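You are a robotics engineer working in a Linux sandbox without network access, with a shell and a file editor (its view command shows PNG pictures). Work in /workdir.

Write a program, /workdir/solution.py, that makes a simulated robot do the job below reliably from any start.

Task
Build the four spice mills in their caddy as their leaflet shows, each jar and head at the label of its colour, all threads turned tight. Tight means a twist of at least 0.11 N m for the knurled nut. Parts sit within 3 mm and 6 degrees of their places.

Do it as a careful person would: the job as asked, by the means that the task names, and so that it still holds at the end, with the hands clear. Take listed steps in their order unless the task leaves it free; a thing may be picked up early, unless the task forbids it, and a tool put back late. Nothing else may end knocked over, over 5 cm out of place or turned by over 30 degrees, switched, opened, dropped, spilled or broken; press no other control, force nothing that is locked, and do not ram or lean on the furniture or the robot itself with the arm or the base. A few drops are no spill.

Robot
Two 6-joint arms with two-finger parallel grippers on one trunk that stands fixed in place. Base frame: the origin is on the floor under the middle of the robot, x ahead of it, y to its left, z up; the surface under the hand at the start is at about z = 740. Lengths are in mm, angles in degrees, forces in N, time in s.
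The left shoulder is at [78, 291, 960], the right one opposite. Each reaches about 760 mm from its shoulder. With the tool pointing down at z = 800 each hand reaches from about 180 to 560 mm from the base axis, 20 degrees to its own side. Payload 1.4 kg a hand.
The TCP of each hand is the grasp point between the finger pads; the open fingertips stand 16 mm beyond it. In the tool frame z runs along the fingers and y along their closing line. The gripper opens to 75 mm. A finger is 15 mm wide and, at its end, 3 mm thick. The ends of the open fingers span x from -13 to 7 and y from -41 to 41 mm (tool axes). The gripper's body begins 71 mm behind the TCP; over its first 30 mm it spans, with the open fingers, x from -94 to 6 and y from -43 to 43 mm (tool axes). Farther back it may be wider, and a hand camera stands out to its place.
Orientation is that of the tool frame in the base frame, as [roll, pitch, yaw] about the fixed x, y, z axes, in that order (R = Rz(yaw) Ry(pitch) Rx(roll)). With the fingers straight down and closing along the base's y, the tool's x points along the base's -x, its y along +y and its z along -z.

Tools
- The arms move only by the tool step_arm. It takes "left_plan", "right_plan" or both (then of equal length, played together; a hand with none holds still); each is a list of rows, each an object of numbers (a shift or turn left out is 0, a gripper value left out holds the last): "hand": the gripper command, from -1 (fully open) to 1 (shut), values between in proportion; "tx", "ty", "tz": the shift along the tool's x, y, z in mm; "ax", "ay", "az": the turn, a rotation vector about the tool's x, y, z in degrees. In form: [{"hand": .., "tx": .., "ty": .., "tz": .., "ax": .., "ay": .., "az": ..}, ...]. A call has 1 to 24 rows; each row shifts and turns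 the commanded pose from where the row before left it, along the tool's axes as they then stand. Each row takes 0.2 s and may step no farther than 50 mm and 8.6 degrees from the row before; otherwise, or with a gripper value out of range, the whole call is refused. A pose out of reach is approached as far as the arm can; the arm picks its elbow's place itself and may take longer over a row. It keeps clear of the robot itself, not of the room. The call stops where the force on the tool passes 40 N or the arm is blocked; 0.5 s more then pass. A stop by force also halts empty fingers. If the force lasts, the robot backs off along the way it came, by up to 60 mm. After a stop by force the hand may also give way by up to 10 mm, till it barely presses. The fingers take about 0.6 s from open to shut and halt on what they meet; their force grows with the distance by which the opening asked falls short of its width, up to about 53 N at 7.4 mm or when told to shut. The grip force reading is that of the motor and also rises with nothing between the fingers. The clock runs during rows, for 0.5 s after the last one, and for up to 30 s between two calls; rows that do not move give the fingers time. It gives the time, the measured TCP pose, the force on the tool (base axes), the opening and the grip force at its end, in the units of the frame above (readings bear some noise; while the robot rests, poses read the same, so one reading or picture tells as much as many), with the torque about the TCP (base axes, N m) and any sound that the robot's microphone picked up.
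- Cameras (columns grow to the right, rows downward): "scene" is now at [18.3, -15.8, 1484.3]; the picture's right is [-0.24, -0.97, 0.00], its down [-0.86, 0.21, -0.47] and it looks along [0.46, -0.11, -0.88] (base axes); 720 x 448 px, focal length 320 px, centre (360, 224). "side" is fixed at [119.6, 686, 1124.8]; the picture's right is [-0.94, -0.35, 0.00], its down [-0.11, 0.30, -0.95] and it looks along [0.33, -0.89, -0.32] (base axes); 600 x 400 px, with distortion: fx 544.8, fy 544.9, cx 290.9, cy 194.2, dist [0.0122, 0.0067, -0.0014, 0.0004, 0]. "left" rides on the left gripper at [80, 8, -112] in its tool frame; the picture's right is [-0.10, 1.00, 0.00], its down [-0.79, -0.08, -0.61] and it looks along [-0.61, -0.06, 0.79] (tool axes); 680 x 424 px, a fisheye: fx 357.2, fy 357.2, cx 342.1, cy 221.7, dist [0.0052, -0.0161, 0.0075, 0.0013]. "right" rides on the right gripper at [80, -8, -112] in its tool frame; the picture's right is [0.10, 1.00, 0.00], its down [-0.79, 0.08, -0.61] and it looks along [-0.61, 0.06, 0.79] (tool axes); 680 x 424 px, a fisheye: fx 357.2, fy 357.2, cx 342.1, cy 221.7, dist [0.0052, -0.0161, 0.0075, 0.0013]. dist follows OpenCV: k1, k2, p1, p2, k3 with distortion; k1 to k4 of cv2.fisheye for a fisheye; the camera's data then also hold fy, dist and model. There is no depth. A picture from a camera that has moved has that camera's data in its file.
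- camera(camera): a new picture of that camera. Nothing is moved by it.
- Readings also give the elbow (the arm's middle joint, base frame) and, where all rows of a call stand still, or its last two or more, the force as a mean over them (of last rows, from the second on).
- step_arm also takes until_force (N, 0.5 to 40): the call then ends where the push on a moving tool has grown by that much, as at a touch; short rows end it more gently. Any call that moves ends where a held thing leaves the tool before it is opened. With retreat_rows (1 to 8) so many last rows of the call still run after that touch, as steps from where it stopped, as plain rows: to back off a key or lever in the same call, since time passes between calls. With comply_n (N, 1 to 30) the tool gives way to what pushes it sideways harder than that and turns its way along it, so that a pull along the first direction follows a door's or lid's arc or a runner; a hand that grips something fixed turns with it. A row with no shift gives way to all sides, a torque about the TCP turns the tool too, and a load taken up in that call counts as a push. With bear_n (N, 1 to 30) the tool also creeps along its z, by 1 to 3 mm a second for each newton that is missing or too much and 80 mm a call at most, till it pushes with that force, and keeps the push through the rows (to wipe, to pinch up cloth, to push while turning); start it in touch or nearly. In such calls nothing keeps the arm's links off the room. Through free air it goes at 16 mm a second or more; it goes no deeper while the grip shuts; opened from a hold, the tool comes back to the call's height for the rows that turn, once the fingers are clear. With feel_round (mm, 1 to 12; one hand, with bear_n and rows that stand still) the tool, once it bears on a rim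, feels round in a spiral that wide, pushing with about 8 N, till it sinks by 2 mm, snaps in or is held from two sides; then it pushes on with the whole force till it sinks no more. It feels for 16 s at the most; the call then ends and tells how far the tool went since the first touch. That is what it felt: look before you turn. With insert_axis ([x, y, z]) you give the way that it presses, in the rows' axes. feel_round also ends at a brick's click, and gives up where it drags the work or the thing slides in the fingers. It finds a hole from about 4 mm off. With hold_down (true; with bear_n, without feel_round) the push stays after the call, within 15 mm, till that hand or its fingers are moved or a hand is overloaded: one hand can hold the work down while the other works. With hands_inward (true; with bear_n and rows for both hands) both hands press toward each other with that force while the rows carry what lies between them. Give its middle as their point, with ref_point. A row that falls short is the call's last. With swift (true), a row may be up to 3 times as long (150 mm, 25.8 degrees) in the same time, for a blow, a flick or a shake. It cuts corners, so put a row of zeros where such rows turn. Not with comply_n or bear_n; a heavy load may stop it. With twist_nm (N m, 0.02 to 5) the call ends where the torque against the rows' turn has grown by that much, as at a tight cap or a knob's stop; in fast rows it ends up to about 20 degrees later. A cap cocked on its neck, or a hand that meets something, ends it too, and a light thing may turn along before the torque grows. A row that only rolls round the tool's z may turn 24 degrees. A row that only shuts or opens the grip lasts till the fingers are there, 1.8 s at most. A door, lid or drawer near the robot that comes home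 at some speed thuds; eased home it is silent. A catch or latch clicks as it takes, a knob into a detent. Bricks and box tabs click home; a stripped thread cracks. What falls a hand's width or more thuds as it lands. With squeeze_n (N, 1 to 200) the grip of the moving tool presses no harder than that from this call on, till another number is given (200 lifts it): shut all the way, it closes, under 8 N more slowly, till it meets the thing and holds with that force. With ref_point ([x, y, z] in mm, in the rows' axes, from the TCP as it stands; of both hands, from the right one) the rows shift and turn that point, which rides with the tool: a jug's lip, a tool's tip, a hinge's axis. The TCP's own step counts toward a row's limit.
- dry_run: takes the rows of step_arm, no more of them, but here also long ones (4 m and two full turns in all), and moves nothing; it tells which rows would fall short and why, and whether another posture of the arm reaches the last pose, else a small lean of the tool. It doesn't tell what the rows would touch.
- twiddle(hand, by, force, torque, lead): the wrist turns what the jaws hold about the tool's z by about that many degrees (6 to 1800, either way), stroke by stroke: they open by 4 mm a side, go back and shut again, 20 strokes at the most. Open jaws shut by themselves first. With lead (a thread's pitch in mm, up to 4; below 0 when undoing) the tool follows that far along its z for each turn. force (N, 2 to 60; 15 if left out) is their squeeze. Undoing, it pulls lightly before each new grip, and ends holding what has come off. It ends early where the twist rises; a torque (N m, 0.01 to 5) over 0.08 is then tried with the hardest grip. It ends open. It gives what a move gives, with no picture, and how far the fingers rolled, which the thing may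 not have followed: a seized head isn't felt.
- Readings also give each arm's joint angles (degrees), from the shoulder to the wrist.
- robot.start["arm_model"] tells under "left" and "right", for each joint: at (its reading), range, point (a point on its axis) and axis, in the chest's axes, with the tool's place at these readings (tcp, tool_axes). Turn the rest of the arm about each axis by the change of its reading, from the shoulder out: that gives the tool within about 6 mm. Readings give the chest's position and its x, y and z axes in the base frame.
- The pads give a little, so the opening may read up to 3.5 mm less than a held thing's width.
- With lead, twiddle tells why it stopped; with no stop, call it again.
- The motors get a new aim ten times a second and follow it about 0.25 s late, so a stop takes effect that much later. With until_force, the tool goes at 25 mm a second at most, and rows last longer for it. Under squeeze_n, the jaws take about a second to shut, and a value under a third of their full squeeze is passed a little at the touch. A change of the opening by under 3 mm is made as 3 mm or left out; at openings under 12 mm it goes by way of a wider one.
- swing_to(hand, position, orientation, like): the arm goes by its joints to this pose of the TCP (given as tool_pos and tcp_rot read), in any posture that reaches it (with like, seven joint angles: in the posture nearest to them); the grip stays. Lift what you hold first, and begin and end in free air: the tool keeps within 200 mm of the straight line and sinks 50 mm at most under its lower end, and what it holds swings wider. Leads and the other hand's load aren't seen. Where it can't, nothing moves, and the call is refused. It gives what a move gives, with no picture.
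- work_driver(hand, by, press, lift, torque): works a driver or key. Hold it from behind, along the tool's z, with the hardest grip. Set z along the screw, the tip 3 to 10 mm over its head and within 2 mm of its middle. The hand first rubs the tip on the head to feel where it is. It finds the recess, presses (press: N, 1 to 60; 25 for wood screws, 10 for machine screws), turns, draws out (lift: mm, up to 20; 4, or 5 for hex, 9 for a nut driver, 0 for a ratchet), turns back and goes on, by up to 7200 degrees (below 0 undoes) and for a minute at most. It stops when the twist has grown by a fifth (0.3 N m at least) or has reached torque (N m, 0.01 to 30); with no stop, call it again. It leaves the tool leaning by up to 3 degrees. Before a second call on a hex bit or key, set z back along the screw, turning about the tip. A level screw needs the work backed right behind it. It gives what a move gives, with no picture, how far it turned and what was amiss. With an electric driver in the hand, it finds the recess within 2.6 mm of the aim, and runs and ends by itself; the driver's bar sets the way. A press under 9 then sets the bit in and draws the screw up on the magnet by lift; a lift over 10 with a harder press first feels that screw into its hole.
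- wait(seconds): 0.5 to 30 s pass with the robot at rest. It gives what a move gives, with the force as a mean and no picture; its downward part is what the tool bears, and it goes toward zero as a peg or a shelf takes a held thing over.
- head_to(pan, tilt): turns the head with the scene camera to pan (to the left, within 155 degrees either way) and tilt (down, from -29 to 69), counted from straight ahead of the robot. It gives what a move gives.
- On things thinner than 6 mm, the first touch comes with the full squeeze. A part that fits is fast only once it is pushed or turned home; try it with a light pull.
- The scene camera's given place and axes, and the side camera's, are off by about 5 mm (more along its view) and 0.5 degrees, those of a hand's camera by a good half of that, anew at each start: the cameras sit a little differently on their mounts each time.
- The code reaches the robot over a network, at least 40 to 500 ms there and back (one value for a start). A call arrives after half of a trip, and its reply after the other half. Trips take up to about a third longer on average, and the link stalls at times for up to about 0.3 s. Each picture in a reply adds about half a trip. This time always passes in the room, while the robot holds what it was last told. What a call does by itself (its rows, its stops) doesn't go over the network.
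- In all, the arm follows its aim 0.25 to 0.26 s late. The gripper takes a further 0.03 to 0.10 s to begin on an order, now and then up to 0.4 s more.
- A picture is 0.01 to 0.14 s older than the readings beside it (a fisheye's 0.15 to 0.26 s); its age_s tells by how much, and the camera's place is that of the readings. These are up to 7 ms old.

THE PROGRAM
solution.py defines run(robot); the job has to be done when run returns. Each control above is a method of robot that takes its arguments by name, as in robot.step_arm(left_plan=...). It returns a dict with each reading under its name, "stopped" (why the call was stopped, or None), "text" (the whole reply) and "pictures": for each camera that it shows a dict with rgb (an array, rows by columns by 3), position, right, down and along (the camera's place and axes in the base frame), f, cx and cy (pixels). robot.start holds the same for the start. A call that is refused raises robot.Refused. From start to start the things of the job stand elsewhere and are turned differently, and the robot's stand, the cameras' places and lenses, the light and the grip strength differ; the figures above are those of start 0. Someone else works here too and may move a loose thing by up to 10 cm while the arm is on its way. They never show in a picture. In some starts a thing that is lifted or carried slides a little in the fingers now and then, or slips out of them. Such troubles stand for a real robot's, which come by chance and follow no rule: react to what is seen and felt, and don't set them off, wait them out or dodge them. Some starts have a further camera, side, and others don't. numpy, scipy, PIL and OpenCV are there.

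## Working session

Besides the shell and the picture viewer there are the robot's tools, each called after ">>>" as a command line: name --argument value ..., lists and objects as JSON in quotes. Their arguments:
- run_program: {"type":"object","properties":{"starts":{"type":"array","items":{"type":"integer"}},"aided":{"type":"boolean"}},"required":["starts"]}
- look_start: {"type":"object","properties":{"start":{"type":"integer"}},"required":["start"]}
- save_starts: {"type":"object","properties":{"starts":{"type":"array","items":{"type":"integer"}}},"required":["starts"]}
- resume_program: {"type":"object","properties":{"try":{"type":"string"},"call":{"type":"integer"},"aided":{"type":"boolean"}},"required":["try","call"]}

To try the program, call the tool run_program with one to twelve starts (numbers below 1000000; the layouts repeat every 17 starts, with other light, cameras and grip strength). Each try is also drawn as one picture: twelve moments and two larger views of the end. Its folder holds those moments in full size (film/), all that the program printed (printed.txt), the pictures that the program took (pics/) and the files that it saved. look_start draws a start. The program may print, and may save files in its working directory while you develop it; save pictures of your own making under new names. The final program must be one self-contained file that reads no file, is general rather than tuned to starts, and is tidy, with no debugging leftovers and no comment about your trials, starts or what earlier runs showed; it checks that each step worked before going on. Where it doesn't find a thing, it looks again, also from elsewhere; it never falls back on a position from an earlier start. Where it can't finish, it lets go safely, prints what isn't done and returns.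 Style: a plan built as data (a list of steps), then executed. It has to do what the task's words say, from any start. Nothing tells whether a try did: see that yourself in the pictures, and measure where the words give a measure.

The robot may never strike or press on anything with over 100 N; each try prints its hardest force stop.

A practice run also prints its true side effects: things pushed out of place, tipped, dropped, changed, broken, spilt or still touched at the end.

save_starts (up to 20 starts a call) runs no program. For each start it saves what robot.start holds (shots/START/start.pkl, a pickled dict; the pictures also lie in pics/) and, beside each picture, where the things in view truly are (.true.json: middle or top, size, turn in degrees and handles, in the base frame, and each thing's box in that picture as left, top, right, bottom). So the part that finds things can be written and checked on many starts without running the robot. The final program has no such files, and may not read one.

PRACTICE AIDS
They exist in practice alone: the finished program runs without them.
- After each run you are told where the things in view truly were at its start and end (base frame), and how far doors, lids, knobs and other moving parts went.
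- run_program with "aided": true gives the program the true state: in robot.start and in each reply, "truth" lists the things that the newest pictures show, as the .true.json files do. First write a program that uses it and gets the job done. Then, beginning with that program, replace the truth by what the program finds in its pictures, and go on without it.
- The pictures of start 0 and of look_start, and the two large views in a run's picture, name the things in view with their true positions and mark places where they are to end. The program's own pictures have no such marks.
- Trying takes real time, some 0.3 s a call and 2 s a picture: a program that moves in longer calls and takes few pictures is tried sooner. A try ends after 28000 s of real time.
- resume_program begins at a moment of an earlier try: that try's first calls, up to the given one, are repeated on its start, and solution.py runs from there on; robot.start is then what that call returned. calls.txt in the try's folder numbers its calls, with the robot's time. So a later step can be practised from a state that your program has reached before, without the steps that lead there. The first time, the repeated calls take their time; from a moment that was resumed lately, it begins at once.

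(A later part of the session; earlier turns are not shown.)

>>> run_program --starts '[27,28,29,31,32,33,36,38,39,40,41,43]'

```text
start 27: the program ran to its end; ended at 3061 s after 1520 calls; force stops 0; side effects: none; picture: runs/025_start27/film.png
truly, at the start (base frame, mm): sea salt mill jar middle [445.0, 122.0, 800.0], turned 48.0 degrees; grinding ring middle [624.0, 152.0, 748.0], turned -141.0 degrees; grinding cone middle [626.0, 85.0, 753.0], turned -112.0 degrees; blue mill head middle [603.0, -496.0, 755.0], turned 45.0 degrees; pink salt mill jar middle [510.0, 37.0, 800.0], turned 169.0 degrees; grinding ring middle [377.0, -416.0, 748.0], turned 161.0 degrees; grinding cone middle [473.0, -130.0, 753.0], turned 145.0 degrees; red mill head middle [457.0, -411.0, 755.0], turned -92.0 degrees; pepper mill jar middle [710.0, 101.0, 800.0], turned -134.0 degrees; grinding ring middle [608.0, -425.0, 748.0], turned 130.0 degrees; grinding cone middle [412.0, -315.0, 753.0], turned 127.0 degrees; black mill head middle [417.0, -486.0, 755.0], turned 25.0 degrees; dill seed mill jar middle [408.0, 25.0, 800.0], turned 22.0 degrees; grinding ring middle [469.0, -333.0, 748.0], turned -61.0 degrees; grinding cone middle [473.0, -193.0, 753.0], turned 128.0 degrees; green mill head middle [539.0, -390.0, 755.0], turned -90.0 degrees
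truly, at the end (base frame, mm): sea salt mill jar middle [575.0, -60.0, 812.0], turned -2.0 degrees; grinding ring middle [575.0, -60.0, 845.0], turned 167.0 degrees; grinding cone middle [575.0, -61.0, 850.0], turned -129.0 degrees; blue mill head middle [575.0, -61.0, 850.0], turned 164.0 degrees; pink salt mill jar middle [575.0, -138.0, 812.0], turned 88.0 degrees; grinding ring middle [575.0, -216.0, 845.0], turned -157.0 degrees; grinding cone middle [575.0, -138.0, 850.0], turned 133.0 degrees; red mill head middle [575.0, -138.0, 850.0], turned -27.0 degrees; pepper mill jar middle [575.0, -216.0, 812.0], turned 178.0 degrees; grinding ring middle [575.0, -138.0, 845.0], turned 168.0 degrees; grinding cone middle [576.0, -216.0, 850.0], turned 132.0 degrees; black mill head middle [574.0, -216.0, 850.0], turned 106.0 degrees; dill seed mill jar middle [575.0, -294.0, 812.0], turned -2.0 degrees; grinding ring middle [575.0, -294.0, 845.0], turned -28.0 degrees; grinding cone middle [575.0, -294.0, 850.0], turned 94.0 degrees; green mill head middle [575.0, -294.0, 850.0], turned -69.0 degrees
tighten: the right arm was stopped: stopped in row 5 (right hand): the held thing left the tool; the commanded pose is now the measured one
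mount: the nut is not where it was
tighten: the right arm was stopped: stopped in row 5 (right hand): the held thing left the tool; the commanded pose is now the measured one
done

start 28: the program ran to its end; ended at 2734 s after 1410 calls; force stops 0; side effects: none; picture: runs/025_start28/film.png
truly, at the start (base frame, mm): sea salt mill jar middle [417.0, 250.0, 800.0], turned -106.0 degrees; grinding ring middle [507.0, 172.0, 748.0], turned -180.0 degrees; grinding cone middle [432.0, -100.0, 753.0], turned -2.0 degrees; blue mill head middle [526.0, -367.0, 755.0], turned -168.0 degrees; pink salt mill jar middle [439.0, 170.0, 800.0], turned -112.0 degrees; grinding ring middle [369.0, -128.0, 748.0], turned 107.0 degrees; grinding cone middle [362.0, 184.0, 753.0], turned -93.0 degrees; red mill head middle [421.0, -297.0, 755.0], turned -142.0 degrees; pepper mill jar middle [517.0, 249.0, 800.0], turned -6.0 degrees; grinding ring middle [315.0, -274.0, 748.0], turned -132.0 degrees; grinding cone middle [316.0, -32.0, 753.0], turned 11.0 degrees; black mill head middle [419.0, -383.0, 755.0], turned -161.0 degrees; dill seed mill jar middle [369.0, 66.0, 800.0], turned -137.0 degrees; grinding ring middle [364.0, -27.0, 748.0], turned -125.0 degrees; grinding cone middle [593.0, -108.0, 753.0], turned 126.0 degrees; green mill head middle [523.0, -290.0, 755.0], turned 162.0 degrees
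truly, at the end (base frame, mm): sea salt mill jar middle [525.0, 40.0, 812.0], turned -92.0 degrees; grinding ring middle [524.0, 40.0, 845.0], turned -156.0 degrees; grinding cone middle [525.0, -38.0, 850.0], turned -15.0 degrees; blue mill head middle [525.0, 40.0, 850.0], turned -49.0 degrees; pink salt mill jar middle [525.0, -38.0, 812.0], turned -92.0 degrees; grinding ring middle [525.0, -38.0, 845.0], turned 100.0 degrees; grinding cone middle [524.0, 40.0, 850.0], turned -103.0 degrees; red mill head middle [525.0, -38.0, 850.0], turned -39.0 degrees; pepper mill jar middle [525.0, -116.0, 812.0], turned -92.0 degrees; grinding ring middle [526.0, -194.0, 845.0], turned -113.0 degrees; grinding cone middle [525.0, -194.0, 850.0], turned 16.0 degrees; black mill head middle [525.0, -116.0, 850.0], turned -68.0 degrees; dill seed mill jar middle [525.0, -194.0, 812.0], turned 178.0 degrees; grinding cone middle [525.0, -116.0, 850.0], turned 133.0 degrees; green mill head middle [525.0, -194.0, 850.0], turned -172.0 degrees; knurled nut middle [525.0, -116.0, 872.0], turned 66.0 degrees
tighten: the right arm was stopped: stopped in row 6 (right hand): the held thing left the tool; the commanded pose is now the measured one
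tighten: the right arm was stopped: stopped in row 5 (right hand): the held thing left the tool; the commanded pose is now the measured one
done

start 29: the program ran to its end; ended at 2345 s after 1172 calls; force stops 0; side effects: none; picture: runs/025_start29/film.png
truly, at the start (base frame, mm): sea salt mill jar middle [305.0, 87.0, 800.0], turned 48.0 degrees; grinding ring middle [377.0, -95.0, 748.0], turned 147.0 degrees; grinding cone middle [442.0, 90.0, 753.0], turned 20.0 degrees; blue mill head middle [541.0, -514.0, 755.0], turned 88.0 degrees; pink salt mill jar middle [514.0, -23.0, 800.0], turned 91.0 degrees; grinding ring middle [371.0, -163.0, 748.0], turned -93.0 degrees; grinding cone middle [544.0, 33.0, 753.0], turned -47.0 degrees; red mill head middle [313.0, -439.0, 755.0], turned 3.0 degrees; pepper mill jar middle [599.0, 63.0, 800.0], turned 80.0 degrees; grinding ring middle [424.0, -532.0, 748.0], turned -31.0 degrees; grinding cone middle [337.0, -26.0, 753.0], turned 45.0 degrees; black mill head middle [335.0, -528.0, 755.0], turned 6.0 degrees; dill seed mill jar middle [441.0, 5.0, 800.0], turned 8.0 degrees; grinding ring middle [323.0, -271.0, 748.0], turned 170.0 degrees; grinding cone middle [528.0, -459.0, 753.0], turned -152.0 degrees; green mill head middle [452.0, -455.0, 755.0], turned -23.0 degrees
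truly, at the end (base frame, mm): sea salt mill jar middle [475.0, -110.0, 812.0], turned -2.0 degrees; grinding ring middle [474.0, -266.0, 845.0], turned 86.0 degrees; grinding cone middle [474.0, -344.0, 850.0], turned -80.0 degrees; blue mill head middle [475.0, -110.0, 850.0], turned 138.0 degrees; pink salt mill jar middle [475.0, -188.0, 812.0], turned 88.0 degrees; grinding ring middle [475.0, -188.0, 845.0], turned -118.0 degrees; grinding cone middle [476.0, -110.0, 850.0], turned -64.0 degrees; red mill head middle [475.0, -188.0, 850.0], turned 98.0 degrees; pepper mill jar middle [475.0, -266.0, 812.0], turned -2.0 degrees; grinding ring middle [475.0, -110.0, 845.0], turned 27.0 degrees; grinding cone middle [474.0, -266.0, 850.0], turned 8.0 degrees; black mill head middle [474.0, -266.0, 850.0], turned 63.0 degrees; dill seed mill jar middle [475.0, -344.0, 812.0], turned -2.0 degrees; grinding ring middle [475.0, -344.0, 845.0], turned 105.0 degrees; grinding cone middle [475.0, -188.0, 850.0], turned -98.0 degrees; green mill head middle [474.0, -344.0, 850.0], turned -9.0 degrees
mount: the fingers do not get down to the nut
done

start 31: the program ran to its end; ended at 787 s after 393 calls; force stops 0; side effects: none; picture: runs/025_start31/film.png
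truly, at the start (base frame, mm): sea salt mill jar middle [320.0, 226.0, 800.0], turned -96.0 degrees; grinding ring middle [505.0, 207.0, 748.0], turned 92.0 degrees; grinding cone middle [280.0, 126.0, 753.0], turned -161.0 degrees; blue mill head middle [516.0, -405.0, 755.0], turned -70.0 degrees; pink salt mill jar middle [440.0, 166.0, 800.0], turned -14.0 degrees; grinding ring middle [295.0, 19.0, 748.0], turned 4.0 degrees; grinding cone middle [433.0, 228.0, 753.0], turned 175.0 degrees; red mill head middle [348.0, -222.0, 755.0], turned 12.0 degrees; pepper mill jar middle [632.0, 222.0, 800.0], turned -57.0 degrees; grinding ring middle [319.0, -38.0, 748.0], turned -80.0 degrees; grinding cone middle [523.0, -312.0, 753.0], turned 99.0 degrees; black mill head middle [363.0, -393.0, 755.0], turned 2.0 degrees; dill seed mill jar middle [351.0, 151.0, 800.0], turned -79.0 degrees; grinding ring middle [340.0, -138.0, 748.0], turned -99.0 degrees; grinding cone middle [541.0, -243.0, 753.0], turned -30.0 degrees; green mill head middle [435.0, -289.0, 755.0], turned -75.0 degrees
truly, at the end (base frame, mm): sea salt mill jar middle [474.0, 40.0, 812.0], turned -90.0 degrees; grinding ring middle [505.0, 207.0, 748.0], turned 92.0 degrees; grinding cone middle [280.0, 126.0, 753.0], turned -161.0 degrees; blue mill head middle [516.0, -405.0, 755.0], turned -70.0 degrees; pink salt mill jar middle [474.0, -37.0, 812.0], turned 0.0 degrees; grinding ring middle [295.0, 19.0, 748.0], turned 4.0 degrees; grinding cone middle [433.0, 228.0, 753.0], turned 175.0 degrees; red mill head middle [348.0, -222.0, 755.0], turned 12.0 degrees; pepper mill jar middle [475.0, -115.0, 812.0], turned -90.0 degrees; grinding ring middle [319.0, -38.0, 748.0], turned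 -80.0 degrees; grinding cone middle [523.0, -312.0, 753.0], turned 99.0 degrees; black mill head middle [363.0, -393.0, 755.0], turned 2.0 degrees; dill seed mill jar middle [475.0, -194.0, 812.0], turned -179.0 degrees; grinding ring middle [340.0, -138.0, 748.0], turned -99.0 degrees; grinding cone middle [541.0, -243.0, 753.0], turned -30.0 degrees; green mill head middle [435.0, -289.0, 755.0], turned -75.0 degrees
mount: the caddy is out of sight
mount: the right arm was stopped: right hand out of reach, approached as far as the arm can
mount: the right arm was stopped: right hand out of reach, approached as far as the arm can
mount: the right arm was stopped: right hand out of reach, approached as far as the arm can
mount: the right arm was stopped: right hand out of reach, approached as far as the arm can
mount: the right arm was stopped: right hand out of reach, approached as far as the arm can
mount: the right arm was stopped: right hand out of reach, approached as far as the arm can
Not done: 17

start 32: the program ran to its end; ended at 3242 s after 1674 calls; force stops 0; side effects: none; picture: runs/025_start32/film.png
truly, at the start (base frame, mm): sea salt mill jar middle [397.0, 169.0, 800.0], turned 98.0 degrees; grinding ring middle [478.0, -117.0, 748.0], turned -130.0 degrees; grinding cone middle [390.0, 7.0, 753.0], turned 38.0 degrees; blue mill head middle [734.0, -407.0, 755.0], turned -47.0 degrees; pink salt mill jar middle [508.0, 85.0, 800.0], turned -102.0 degrees; grinding ring middle [612.0, -328.0, 748.0], turned 115.0 degrees; grinding cone middle [518.0, 148.0, 753.0], turned -170.0 degrees; red mill head middle [431.0, -306.0, 755.0], turned -91.0 degrees; pepper mill jar middle [605.0, 121.0, 800.0], turned -6.0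 degrees; grinding ring middle [388.0, -157.0, 748.0], turned -120.0 degrees; grinding cone middle [560.0, 222.0, 753.0], turned 10.0 degrees; black mill head middle [423.0, -413.0, 755.0], turned -111.0 degrees; dill seed mill jar middle [411.0, 72.0, 800.0], turned 77.0 degrees; grinding ring middle [478.0, -222.0, 748.0], turned -117.0 degrees; grinding cone middle [607.0, 61.0, 753.0], turned -26.0 degrees; green mill head middle [582.0, -401.0, 755.0], turned -115.0 degrees
truly, at the end (base frame, mm): sea salt mill jar middle [575.0, -10.0, 812.0], turned -2.0 degrees; grinding ring middle [576.0, -10.0, 845.0], turned -119.0 degrees; grinding cone middle [575.0, -243.0, 850.0], turned 3.0 degrees; blue mill head middle [576.0, -10.0, 850.0], turned 55.0 degrees; pink salt mill jar middle [575.0, -88.0, 812.0], turned 178.0 degrees; grinding ring middle [574.0, -243.0, 845.0], turned 163.0 degrees; grinding cone middle [575.0, -166.0, 850.0], turned 150.0 degrees; red mill head middle [575.0, -88.0, 850.0], turned 46.0 degrees; pepper mill jar middle [575.0, -166.0, 812.0], turned -92.0 degrees; grinding ring middle [575.0, -88.0, 845.0], turned -125.0 degrees; grinding cone middle [576.0, -10.0, 850.0], turned 2.0 degrees; black mill head middle [575.0, -166.0, 850.0], turned -14.0 degrees; dill seed mill jar middle [575.0, -244.0, 812.0], turned -2.0 degrees; grinding ring middle [574.0, -166.0, 845.0], turned -121.0 degrees; grinding cone middle [575.0, -88.0, 850.0], turned -47.0 degrees; green mill head middle [575.0, -244.0, 850.0], turned -79.0 degrees
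mount: the cone is not where it was
mount: the right arm was stopped: stopped in row 8 (right hand): the held thing left the tool; the commanded pose is now the measured one
mount: the right arm was stopped: stopped in row 7 (right hand): the held thing left the tool; the commanded pose is now the measured one
tighten: the right arm was stopped: stopped in row 2 (right hand): the held thing left the tool; the commanded pose is now the measured one
tighten: the left arm was stopped: stopped in row 7 (left hand): the held thing left the tool; the commanded pose is now the measured one
done

start 33: the program ran to its end; ended at 3377 s after 1597 calls; force stops 0; side effects: none; picture: runs/025_start33/film.png
truly, at the start (base frame, mm): sea salt mill jar middle [400.0, 209.0, 800.0], turned -140.0 degrees; grinding ring middle [357.0, 42.0, 748.0], turned -113.0 degrees; grinding cone middle [357.0, 149.0, 753.0], turned -116.0 degrees; blue mill head middle [577.0, -423.0, 755.0], turned 72.0 degrees; pink salt mill jar middle [509.0, 140.0, 800.0], turned -106.0 degrees; grinding ring middle [441.0, -113.0, 748.0], turned -86.0 degrees; grinding cone middle [337.0, -179.0, 753.0], turned 172.0 degrees; red mill head middle [381.0, -346.0, 755.0], turned -39.0 degrees; pepper mill jar middle [488.0, 214.0, 800.0], turned -10.0 degrees; grinding ring middle [376.0, -100.0, 748.0], turned -96.0 degrees; grinding cone middle [387.0, -155.0, 753.0], turned -21.0 degrees; black mill head middle [361.0, -428.0, 755.0], turned -136.0 degrees; dill seed mill jar middle [418.0, 117.0, 800.0], turned -121.0 degrees; grinding ring middle [425.0, -270.0, 748.0], turned 57.0 degrees; grinding cone middle [340.0, -257.0, 753.0], turned -99.0 degrees; green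 mill head middle [477.0, -340.0, 755.0], turned -91.0 degrees
truly, at the end (base frame, mm): sea salt mill jar middle [525.0, -11.0, 812.0], turned -90.0 degrees; grinding ring middle [526.0, -244.0, 845.0], turned -150.0 degrees; grinding cone middle [525.0, -88.0, 850.0], turned -154.0 degrees; blue mill head middle [525.0, -11.0, 850.0], turned 124.0 degrees; pink salt mill jar middle [525.0, -88.0, 812.0], turned 178.0 degrees; grinding ring middle [524.0, -11.0, 845.0], turned -91.0 degrees; grinding cone middle [525.0, -10.0, 850.0], turned 172.0 degrees; red mill head middle [525.0, -88.0, 850.0], turned 4.0 degrees; pepper mill jar middle [525.0, -166.0, 812.0], turned -92.0 degrees; grinding ring middle [525.0, -88.0, 845.0], turned -107.0 degrees; grinding cone middle [525.0, -166.0, 850.0], turned -28.0 degrees; black mill head middle [525.0, -166.0, 850.0], turned -33.0 degrees; dill seed mill jar middle [525.0, -244.0, 812.0], turned 178.0 degrees; grinding ring middle [524.0, -166.0, 845.0], turned 106.0 degrees; grinding cone middle [525.0, -244.0, 850.0], turned -100.0 degrees; green mill head middle [526.0, -244.0, 850.0], turned -56.0 degrees
mount: the right arm was stopped: right hand out of reach, approached as far as the arm can
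mount: the nut cannot be found
mount: the nut cannot be found
mount: the nut cannot be found
mount: the nut cannot be found
mount: the nut cannot be found
mount: the nut cannot be found
Not done: 1

start 36: the program ran to its end; ended at 2552 s after 1282 calls; force stops 0; side effects: none; picture: runs/025_start36/film.png
truly, at the start (base frame, mm): sea salt mill jar middle [369.0, 230.0, 800.0], turned -165.0 degrees; grinding ring middle [497.0, 143.0, 748.0], turned -157.0 degrees; grinding cone middle [538.0, 33.0, 753.0], turned -177.0 degrees; blue mill head middle [450.0, -376.0, 755.0], turned 143.0 degrees; pink salt mill jar middle [411.0, 152.0, 800.0], turned 157.0 degrees; grinding ring middle [320.0, -44.0, 748.0], turned 82.0 degrees; grinding cone middle [314.0, 9.0, 753.0], turned -162.0 degrees; red mill head middle [345.0, -249.0, 755.0], turned -139.0 degrees; pepper mill jar middle [551.0, 221.0, 800.0], turned 40.0 degrees; grinding ring middle [278.0, 204.0, 748.0], turned 2.0 degrees; grinding cone middle [374.0, 73.0, 753.0], turned -110.0 degrees; black mill head middle [333.0, -391.0, 755.0], turned 69.0 degrees; dill seed mill jar middle [303.0, 73.0, 800.0], turned -88.0 degrees; grinding ring middle [385.0, -177.0, 748.0], turned -67.0 degrees; grinding cone middle [317.0, -176.0, 753.0], turned -3.0 degrees; green mill head middle [470.0, -295.0, 755.0], turned -81.0 degrees
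truly, at the end (base frame, mm): sea salt mill jar middle [475.0, 40.0, 812.0], turned 178.0 degrees; grinding ring middle [475.0, 41.0, 845.0], turned 115.0 degrees; grinding cone middle [474.0, 40.0, 850.0], turned 158.0 degrees; blue mill head middle [474.0, 40.0, 850.0], turned -138.0 degrees; pink salt mill jar middle [475.0, -38.0, 812.0], turned 178.0 degrees; grinding ring middle [474.0, -194.0, 845.0], turned 57.0 degrees; grinding cone middle [475.0, -116.0, 850.0], turned 151.0 degrees; red mill head middle [475.0, -38.0, 850.0], turned -73.0 degrees; pepper mill jar middle [475.0, -116.0, 812.0], turned 88.0 degrees; grinding cone middle [474.0, -194.0, 850.0], turned -152.0 degrees; black mill head middle [475.0, -116.0, 850.0], turned 159.0 degrees; dill seed mill jar middle [475.0, -194.0, 812.0], turned 178.0 degrees; grinding ring middle [475.0, -38.0, 845.0], turned -90.0 degrees; grinding cone middle [475.0, -38.0, 850.0], turned 86.0 degrees; green mill head middle [475.0, -194.0, 850.0], turned -49.0 degrees; knurled nut middle [475.0, -116.0, 872.0], turned -1.0 degrees
mount: the right arm was stopped: stopped in row 5 (right hand): the held thing left the tool; the commanded pose is now the measured one
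mount: the right arm was stopped: stopped in row 6 (right hand): the held thing left the tool; the commanded pose is now the measured one
mount: the cone is not where it was
mount: the left arm was stopped: stopped in row 9 (left hand): the held thing left the tool; the commanded pose is now the measured one
done

start 38: the program ran to its end; ended at 2570 s after 1310 calls; force stops 0; side effects: none; picture: runs/025_start38/film.png
truly, at the start (base frame, mm): sea salt mill jar middle [316.0, 285.0, 800.0], turned -82.0 degrees; grinding ring middle [385.0, 291.0, 748.0], turned -137.0 degrees; grinding cone middle [248.0, 294.0, 753.0], turned -148.0 degrees; blue mill head middle [478.0, -317.0, 755.0], turned 157.0 degrees; pink salt mill jar middle [436.0, 175.0, 800.0], turned -95.0 degrees; grinding ring middle [268.0, -96.0, 748.0], turned -115.0 degrees; grinding cone middle [236.0, 245.0, 753.0], turned 98.0 degrees; red mill head middle [307.0, -225.0, 755.0], turned -88.0 degrees; pepper mill jar middle [519.0, 289.0, 800.0], turned -60.0 degrees; grinding ring middle [288.0, -14.0, 748.0], turned 128.0 degrees; grinding cone middle [317.0, 93.0, 753.0], turned -103.0 degrees; black mill head middle [286.0, -322.0, 755.0], turned 49.0 degrees; dill seed mill jar middle [297.0, 195.0, 800.0], turned -72.0 degrees; grinding ring middle [338.0, -105.0, 748.0], turned -84.0 degrees; grinding cone middle [335.0, -158.0, 753.0], turned 166.0 degrees; green mill head middle [390.0, -293.0, 755.0], turned -109.0 degrees
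truly, at the end (base frame, mm): sea salt mill jar middle [425.0, 90.0, 812.0], turned -92.0 degrees; grinding ring middle [425.0, 91.0, 845.0], turned -167.0 degrees; grinding cone middle [425.0, 90.0, 850.0], turned -107.0 degrees; blue mill head middle [425.0, 90.0, 850.0], turned -132.0 degrees; pink salt mill jar middle [425.0, 12.0, 812.0], turned -92.0 degrees; grinding ring middle [425.0, 13.0, 845.0], turned -97.0 degrees; grinding cone middle [425.0, 13.0, 850.0], turned 129.0 degrees; red mill head middle [425.0, 12.0, 850.0], turned -78.0 degrees; pepper mill jar middle [425.0, -66.0, 812.0], turned -2.0 degrees; grinding ring middle [424.0, -66.0, 845.0], turned 103.0 degrees; grinding cone middle [424.0, -66.0, 850.0], turned -136.0 degrees; black mill head middle [425.0, -66.0, 850.0], turned 122.0 degrees; dill seed mill jar middle [425.0, -144.0, 812.0], turned 178.0 degrees; grinding ring middle [426.0, -144.0, 845.0], turned -112.0 degrees; grinding cone middle [425.0, -144.0, 850.0], turned 126.0 degrees; green mill head middle [426.0, -144.0, 850.0], turned -94.0 degrees
survey: the left arm was stopped: left hand out of reach, approached as far as the arm can
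survey: the left arm was stopped: left hand out of reach, approached as far as the arm can
mount: the right arm was stopped: stopped in row 7 (right hand): the arm was blocked; the commanded pose is now the measured one
mount: the right arm was stopped: stopped in row 5 (right hand): the arm was blocked (forearm on something outside); the commanded pose is now the measured one
done

start 39: the program ran to its end; ended at 2639 s after 1181 calls; force stops 0; side effects: none; picture: runs/025_start39/film.png
truly, at the start (base frame, mm): sea salt mill jar middle [338.0, 115.0, 800.0], turned -8.0 degrees; grinding ring middle [542.0, -146.0, 748.0], turned 88.0 degrees; grinding cone middle [404.0, 175.0, 753.0], turned -75.0 degrees; blue mill head middle [518.0, -461.0, 755.0], turned -143.0 degrees; pink salt mill jar middle [416.0, 61.0, 800.0], turned -125.0 degrees; grinding ring middle [323.0, -277.0, 748.0], turned 119.0 degrees; grinding cone middle [508.0, 135.0, 753.0], turned 52.0 degrees; red mill head middle [339.0, -346.0, 755.0], turned 79.0 degrees; pepper mill jar middle [604.0, 136.0, 800.0], turned 154.0 degrees; grinding ring middle [524.0, 53.0, 748.0], turned -142.0 degrees; grinding cone middle [376.0, -180.0, 753.0], turned -20.0 degrees; black mill head middle [281.0, -476.0, 755.0], turned -32.0 degrees; dill seed mill jar middle [313.0, 33.0, 800.0], turned -94.0 degrees; grinding ring middle [590.0, -470.0, 748.0], turned 131.0 degrees; grinding cone middle [282.0, 127.0, 753.0], turned 100.0 degrees; green mill head middle [408.0, -415.0, 755.0], turned -88.0 degrees
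truly, at the end (base frame, mm): sea salt mill jar middle [475.0, -60.0, 812.0], turned -92.0 degrees; grinding ring middle [475.0, -216.0, 845.0], turned 92.0 degrees; grinding cone middle [474.0, -294.0, 850.0], turned -140.0 degrees; blue mill head middle [475.0, -60.0, 850.0], turned -73.0 degrees; pink salt mill jar middle [475.0, -138.0, 812.0], turned 178.0 degrees; grinding ring middle [475.0, -138.0, 845.0], turned -180.0 degrees; grinding cone middle [475.0, -60.0, 850.0], turned 28.0 degrees; red mill head middle [475.0, -138.0, 850.0], turned 160.0 degrees; pepper mill jar middle [475.0, -216.0, 812.0], turned 88.0 degrees; grinding ring middle [475.0, -60.0, 845.0], turned -167.0 degrees; grinding cone middle [475.0, -138.0, 850.0], turned -21.0 degrees; black mill head middle [475.0, -217.0, 850.0], turned -69.0 degrees; dill seed mill jar middle [475.0, -294.0, 812.0], turned 178.0 degrees; grinding ring middle [474.0, -294.0, 845.0], turned 138.0 degrees; grinding cone middle [475.0, -217.0, 850.0], turned 43.0 degrees; green mill head middle [475.0, -294.0, 850.0], turned -68.0 degrees
done

start 40: the program ran to its end; ended at 2520 s after 1219 calls; force stops 0; side effects: none; picture: runs/025_start40/film.png
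truly, at the start (base frame, mm): sea salt mill jar middle [311.0, 209.0, 800.0], turned 124.0 degrees; grinding ring middle [456.0, 251.0, 748.0], turned -163.0 degrees; grinding cone middle [542.0, 172.0, 753.0], turned -147.0 degrees; blue mill head middle [525.0, -304.0, 755.0], turned -18.0 degrees; pink salt mill jar middle [408.0, 130.0, 800.0], turned -127.0 degrees; grinding ring middle [475.0, 154.0, 748.0], turned -168.0 degrees; grinding cone middle [430.0, 196.0, 753.0], turned 84.0 degrees; red mill head middle [308.0, -178.0, 755.0], turned 156.0 degrees; pepper mill jar middle [544.0, 258.0, 800.0], turned -154.0 degrees; grinding ring middle [351.0, -99.0, 748.0], turned -115.0 degrees; grinding cone middle [386.0, 4.0, 753.0], turned -25.0 degrees; black mill head middle [331.0, -333.0, 755.0], turned 43.0 degrees; dill seed mill jar middle [317.0, 110.0, 800.0], turned 171.0 degrees; grinding ring middle [296.0, -13.0, 748.0], turned -160.0 degrees; grinding cone middle [271.0, -247.0, 753.0], turned 43.0 degrees; green mill head middle [431.0, -286.0, 755.0], turned -75.0 degrees
truly, at the end (base frame, mm): sea salt mill jar middle [475.0, 40.0, 812.0], turned 178.0 degrees; grinding cone middle [475.0, -39.0, 850.0], turned -174.0 degrees; blue mill head middle [475.0, 39.0, 850.0], turned 33.0 degrees; pink salt mill jar middle [475.0, -38.0, 812.0], turned 178.0 degrees; grinding ring middle [475.0, -38.0, 845.0], turned -155.0 degrees; red mill head middle [475.0, -38.0, 850.0], turned 158.0 degrees; pepper mill jar middle [475.0, -116.0, 812.0], turned 178.0 degrees; grinding ring middle [475.0, -194.0, 845.0], turned -142.0 degrees; grinding cone middle [475.0, -116.0, 850.0], turned -73.0 degrees; black mill head middle [474.0, -116.0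, 850.0], turned 70.0 degrees; dill seed mill jar middle [475.0, -194.0, 812.0], turned 88.0 degrees; grinding ring middle [474.0, -116.0, 845.0], turned 166.0 degrees; grinding cone middle [475.0, -194.0, 850.0], turned -6.0 degrees; green mill head middle [475.0, -194.0, 850.0], turned -65.0 degrees; knurled nut middle [475.0, -38.0, 872.0], turned -168.0 degrees; knurled nut middle [475.0, -194.0, 872.0], turned -109.0 degrees
survey: the left arm was stopped: left hand out of reach, approached as far as the arm can
mount: the cone is not where it was
done

start 41: the program ran to its end; ended at 1605 s after 696 calls; force stops 0; side effects: none; picture: runs/025_start41/film.png
truly, at the start (base frame, mm): sea salt mill jar middle [295.0, 196.0, 800.0], turned -137.0 degrees; grinding ring middle [377.0, -160.0, 748.0], turned -5.0 degrees; grinding cone middle [530.0, 168.0, 753.0], turned 139.0 degrees; blue mill head middle [613.0, -415.0, 755.0], turned -100.0 degrees; pink salt mill jar middle [528.0, 102.0, 800.0], turned -168.0 degrees; grinding ring middle [459.0, 102.0, 748.0], turned 60.0 degrees; grinding cone middle [290.0, -176.0, 753.0], turned -180.0 degrees; red mill head middle [276.0, -356.0, 755.0], turned -8.0 degrees; pepper mill jar middle [635.0, 143.0, 800.0], turned -9.0 degrees; grinding ring middle [338.0, -305.0, 748.0], turned -172.0 degrees; grinding cone middle [541.0, -134.0, 753.0], turned 103.0 degrees; black mill head middle [321.0, -437.0, 755.0], turned 112.0 degrees; dill seed mill jar middle [369.0, 104.0, 800.0], turned 120.0 degrees; grinding ring middle [380.0, -253.0, 748.0], turned 93.0 degrees; grinding cone middle [306.0, -236.0, 753.0], turned 22.0 degrees; green mill head middle [436.0, -352.0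, 755.0], turned -50.0 degrees
truly, at the end (base frame, mm): sea salt mill jar middle [474.0, -9.0, 812.0], turned -90.0 degrees; grinding ring middle [377.0, -160.0, 748.0], turned -5.0 degrees; grinding cone middle [530.0, 168.0, 753.0], turned 139.0 degrees; blue mill head middle [613.0, -415.0, 755.0], turned -100.0 degrees; pink salt mill jar middle [474.0, -87.0, 812.0], turned -180.0 degrees; grinding ring middle [459.0, 102.0, 748.0], turned 60.0 degrees; grinding cone middle [290.0, -176.0, 753.0], turned -180.0 degrees; red mill head middle [276.0, -356.0, 755.0], turned -8.0 degrees; pepper mill jar middle [406.0, -27.0, 771.0], turned 0.0 degrees; grinding ring middle [338.0, -305.0, 748.0], turned -172.0 degrees; grinding cone middle [294.0, 113.0, 753.0], turned 135.0 degrees; black mill head middle [321.0, -437.0, 755.0], turned 112.0 degrees; dill seed mill jar middle [474.0, -243.0, 812.0], turned 90.0 degrees; grinding ring middle [380.0, -253.0, 748.0], turned 93.0 degrees; grinding cone middle [306.0, -236.0, 753.0], turned 22.0 degrees; green mill head middle [436.0, -352.0, 755.0], turned -50.0 degrees
clear_way: the right arm was stopped: stopped in row 6 (right hand): the held thing left the tool; the commanded pose is now the measured one
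mount: the caddy is out of sight
mount: the right arm was stopped: stopped in row 8 (right hand): the held thing left the tool; the commanded pose is now the measured one
mount: the black jar cannot be found
mount: the black jar cannot be found
mount: the black jar cannot be found
mount: the black jar cannot be found
mount: the black jar cannot be found
Not done: 17

start 43: the program ran to its end; ended at 2638 s after 1304 calls; force stops 0; side effects: none; picture: runs/025_start43/film.png
truly, at the start (base frame, mm): sea salt mill jar middle [399.0, 97.0, 800.0], turned -145.0 degrees; grinding ring middle [365.0, -60.0, 748.0], turned -170.0 degrees; grinding cone middle [287.0, -223.0, 753.0], turned 40.0 degrees; blue mill head middle [562.0, -541.0, 755.0], turned -62.0 degrees; pink salt mill jar middle [475.0, -20.0, 800.0], turned -97.0 degrees; grinding ring middle [380.0, -196.0, 748.0], turned 63.0 degrees; grinding cone middle [298.0, -177.0, 753.0], turned -104.0 degrees; red mill head middle [372.0, -340.0, 755.0], turned -45.0 degrees; pepper mill jar middle [539.0, 73.0, 800.0], turned -33.0 degrees; grinding ring middle [367.0, -257.0, 748.0], turned -99.0 degrees; grinding cone middle [618.0, 35.0, 753.0], turned -105.0 degrees; black mill head middle [346.0, -513.0, 755.0], turned -65.0 degrees; dill seed mill jar middle [303.0, 20.0, 800.0], turned -172.0 degrees; grinding ring middle [305.0, -288.0, 748.0], turned 17.0 degrees; grinding cone middle [390.0, -149.0, 753.0], turned 168.0 degrees; green mill head middle [419.0, -455.0, 755.0], turned -88.0 degrees
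truly, at the end (base frame, mm): sea salt mill jar middle [475.0, -110.0, 812.0], turned 178.0 degrees; grinding ring middle [475.0, -344.0, 845.0], turned 136.0 degrees; grinding cone middle [475.0, -266.0, 850.0], turned -1.0 degrees; blue mill head middle [475.0, -110.0, 850.0], turned -5.0 degrees; pink salt mill jar middle [475.0, -188.0, 812.0], turned -92.0 degrees; grinding ring middle [475.0, -188.0, 845.0], turned 53.0 degrees; grinding cone middle [475.0, -344.0, 850.0], turned -145.0 degrees; red mill head middle [475.0, -188.0, 850.0], turned 43.0 degrees; pepper mill jar middle [475.0, -266.0, 812.0], turned -92.0 degrees; grinding ring middle [474.0, -110.0, 845.0], turned -77.0 degrees; grinding cone middle [475.0, -110.0, 850.0], turned -101.0 degrees; black mill head middle [475.0, -266.0, 850.0], turned 38.0 degrees; dill seed mill jar middle [475.0, -344.0, 812.0], turned 178.0 degrees; grinding ring middle [475.0, -266.0, 845.0], turned 2.0 degrees; grinding cone middle [475.0, -188.0, 850.0], turned 110.0 degrees; green mill head middle [475.0, -344.0, 850.0], turned -58.0 degrees
survey: the right arm was stopped: right hand out of reach, approached as far as the arm can
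mount: the cone is not where it was
mount: the right arm was stopped: stopped in row 6 (right hand): the held thing left the tool; the commanded pose is now the measured one
done
```

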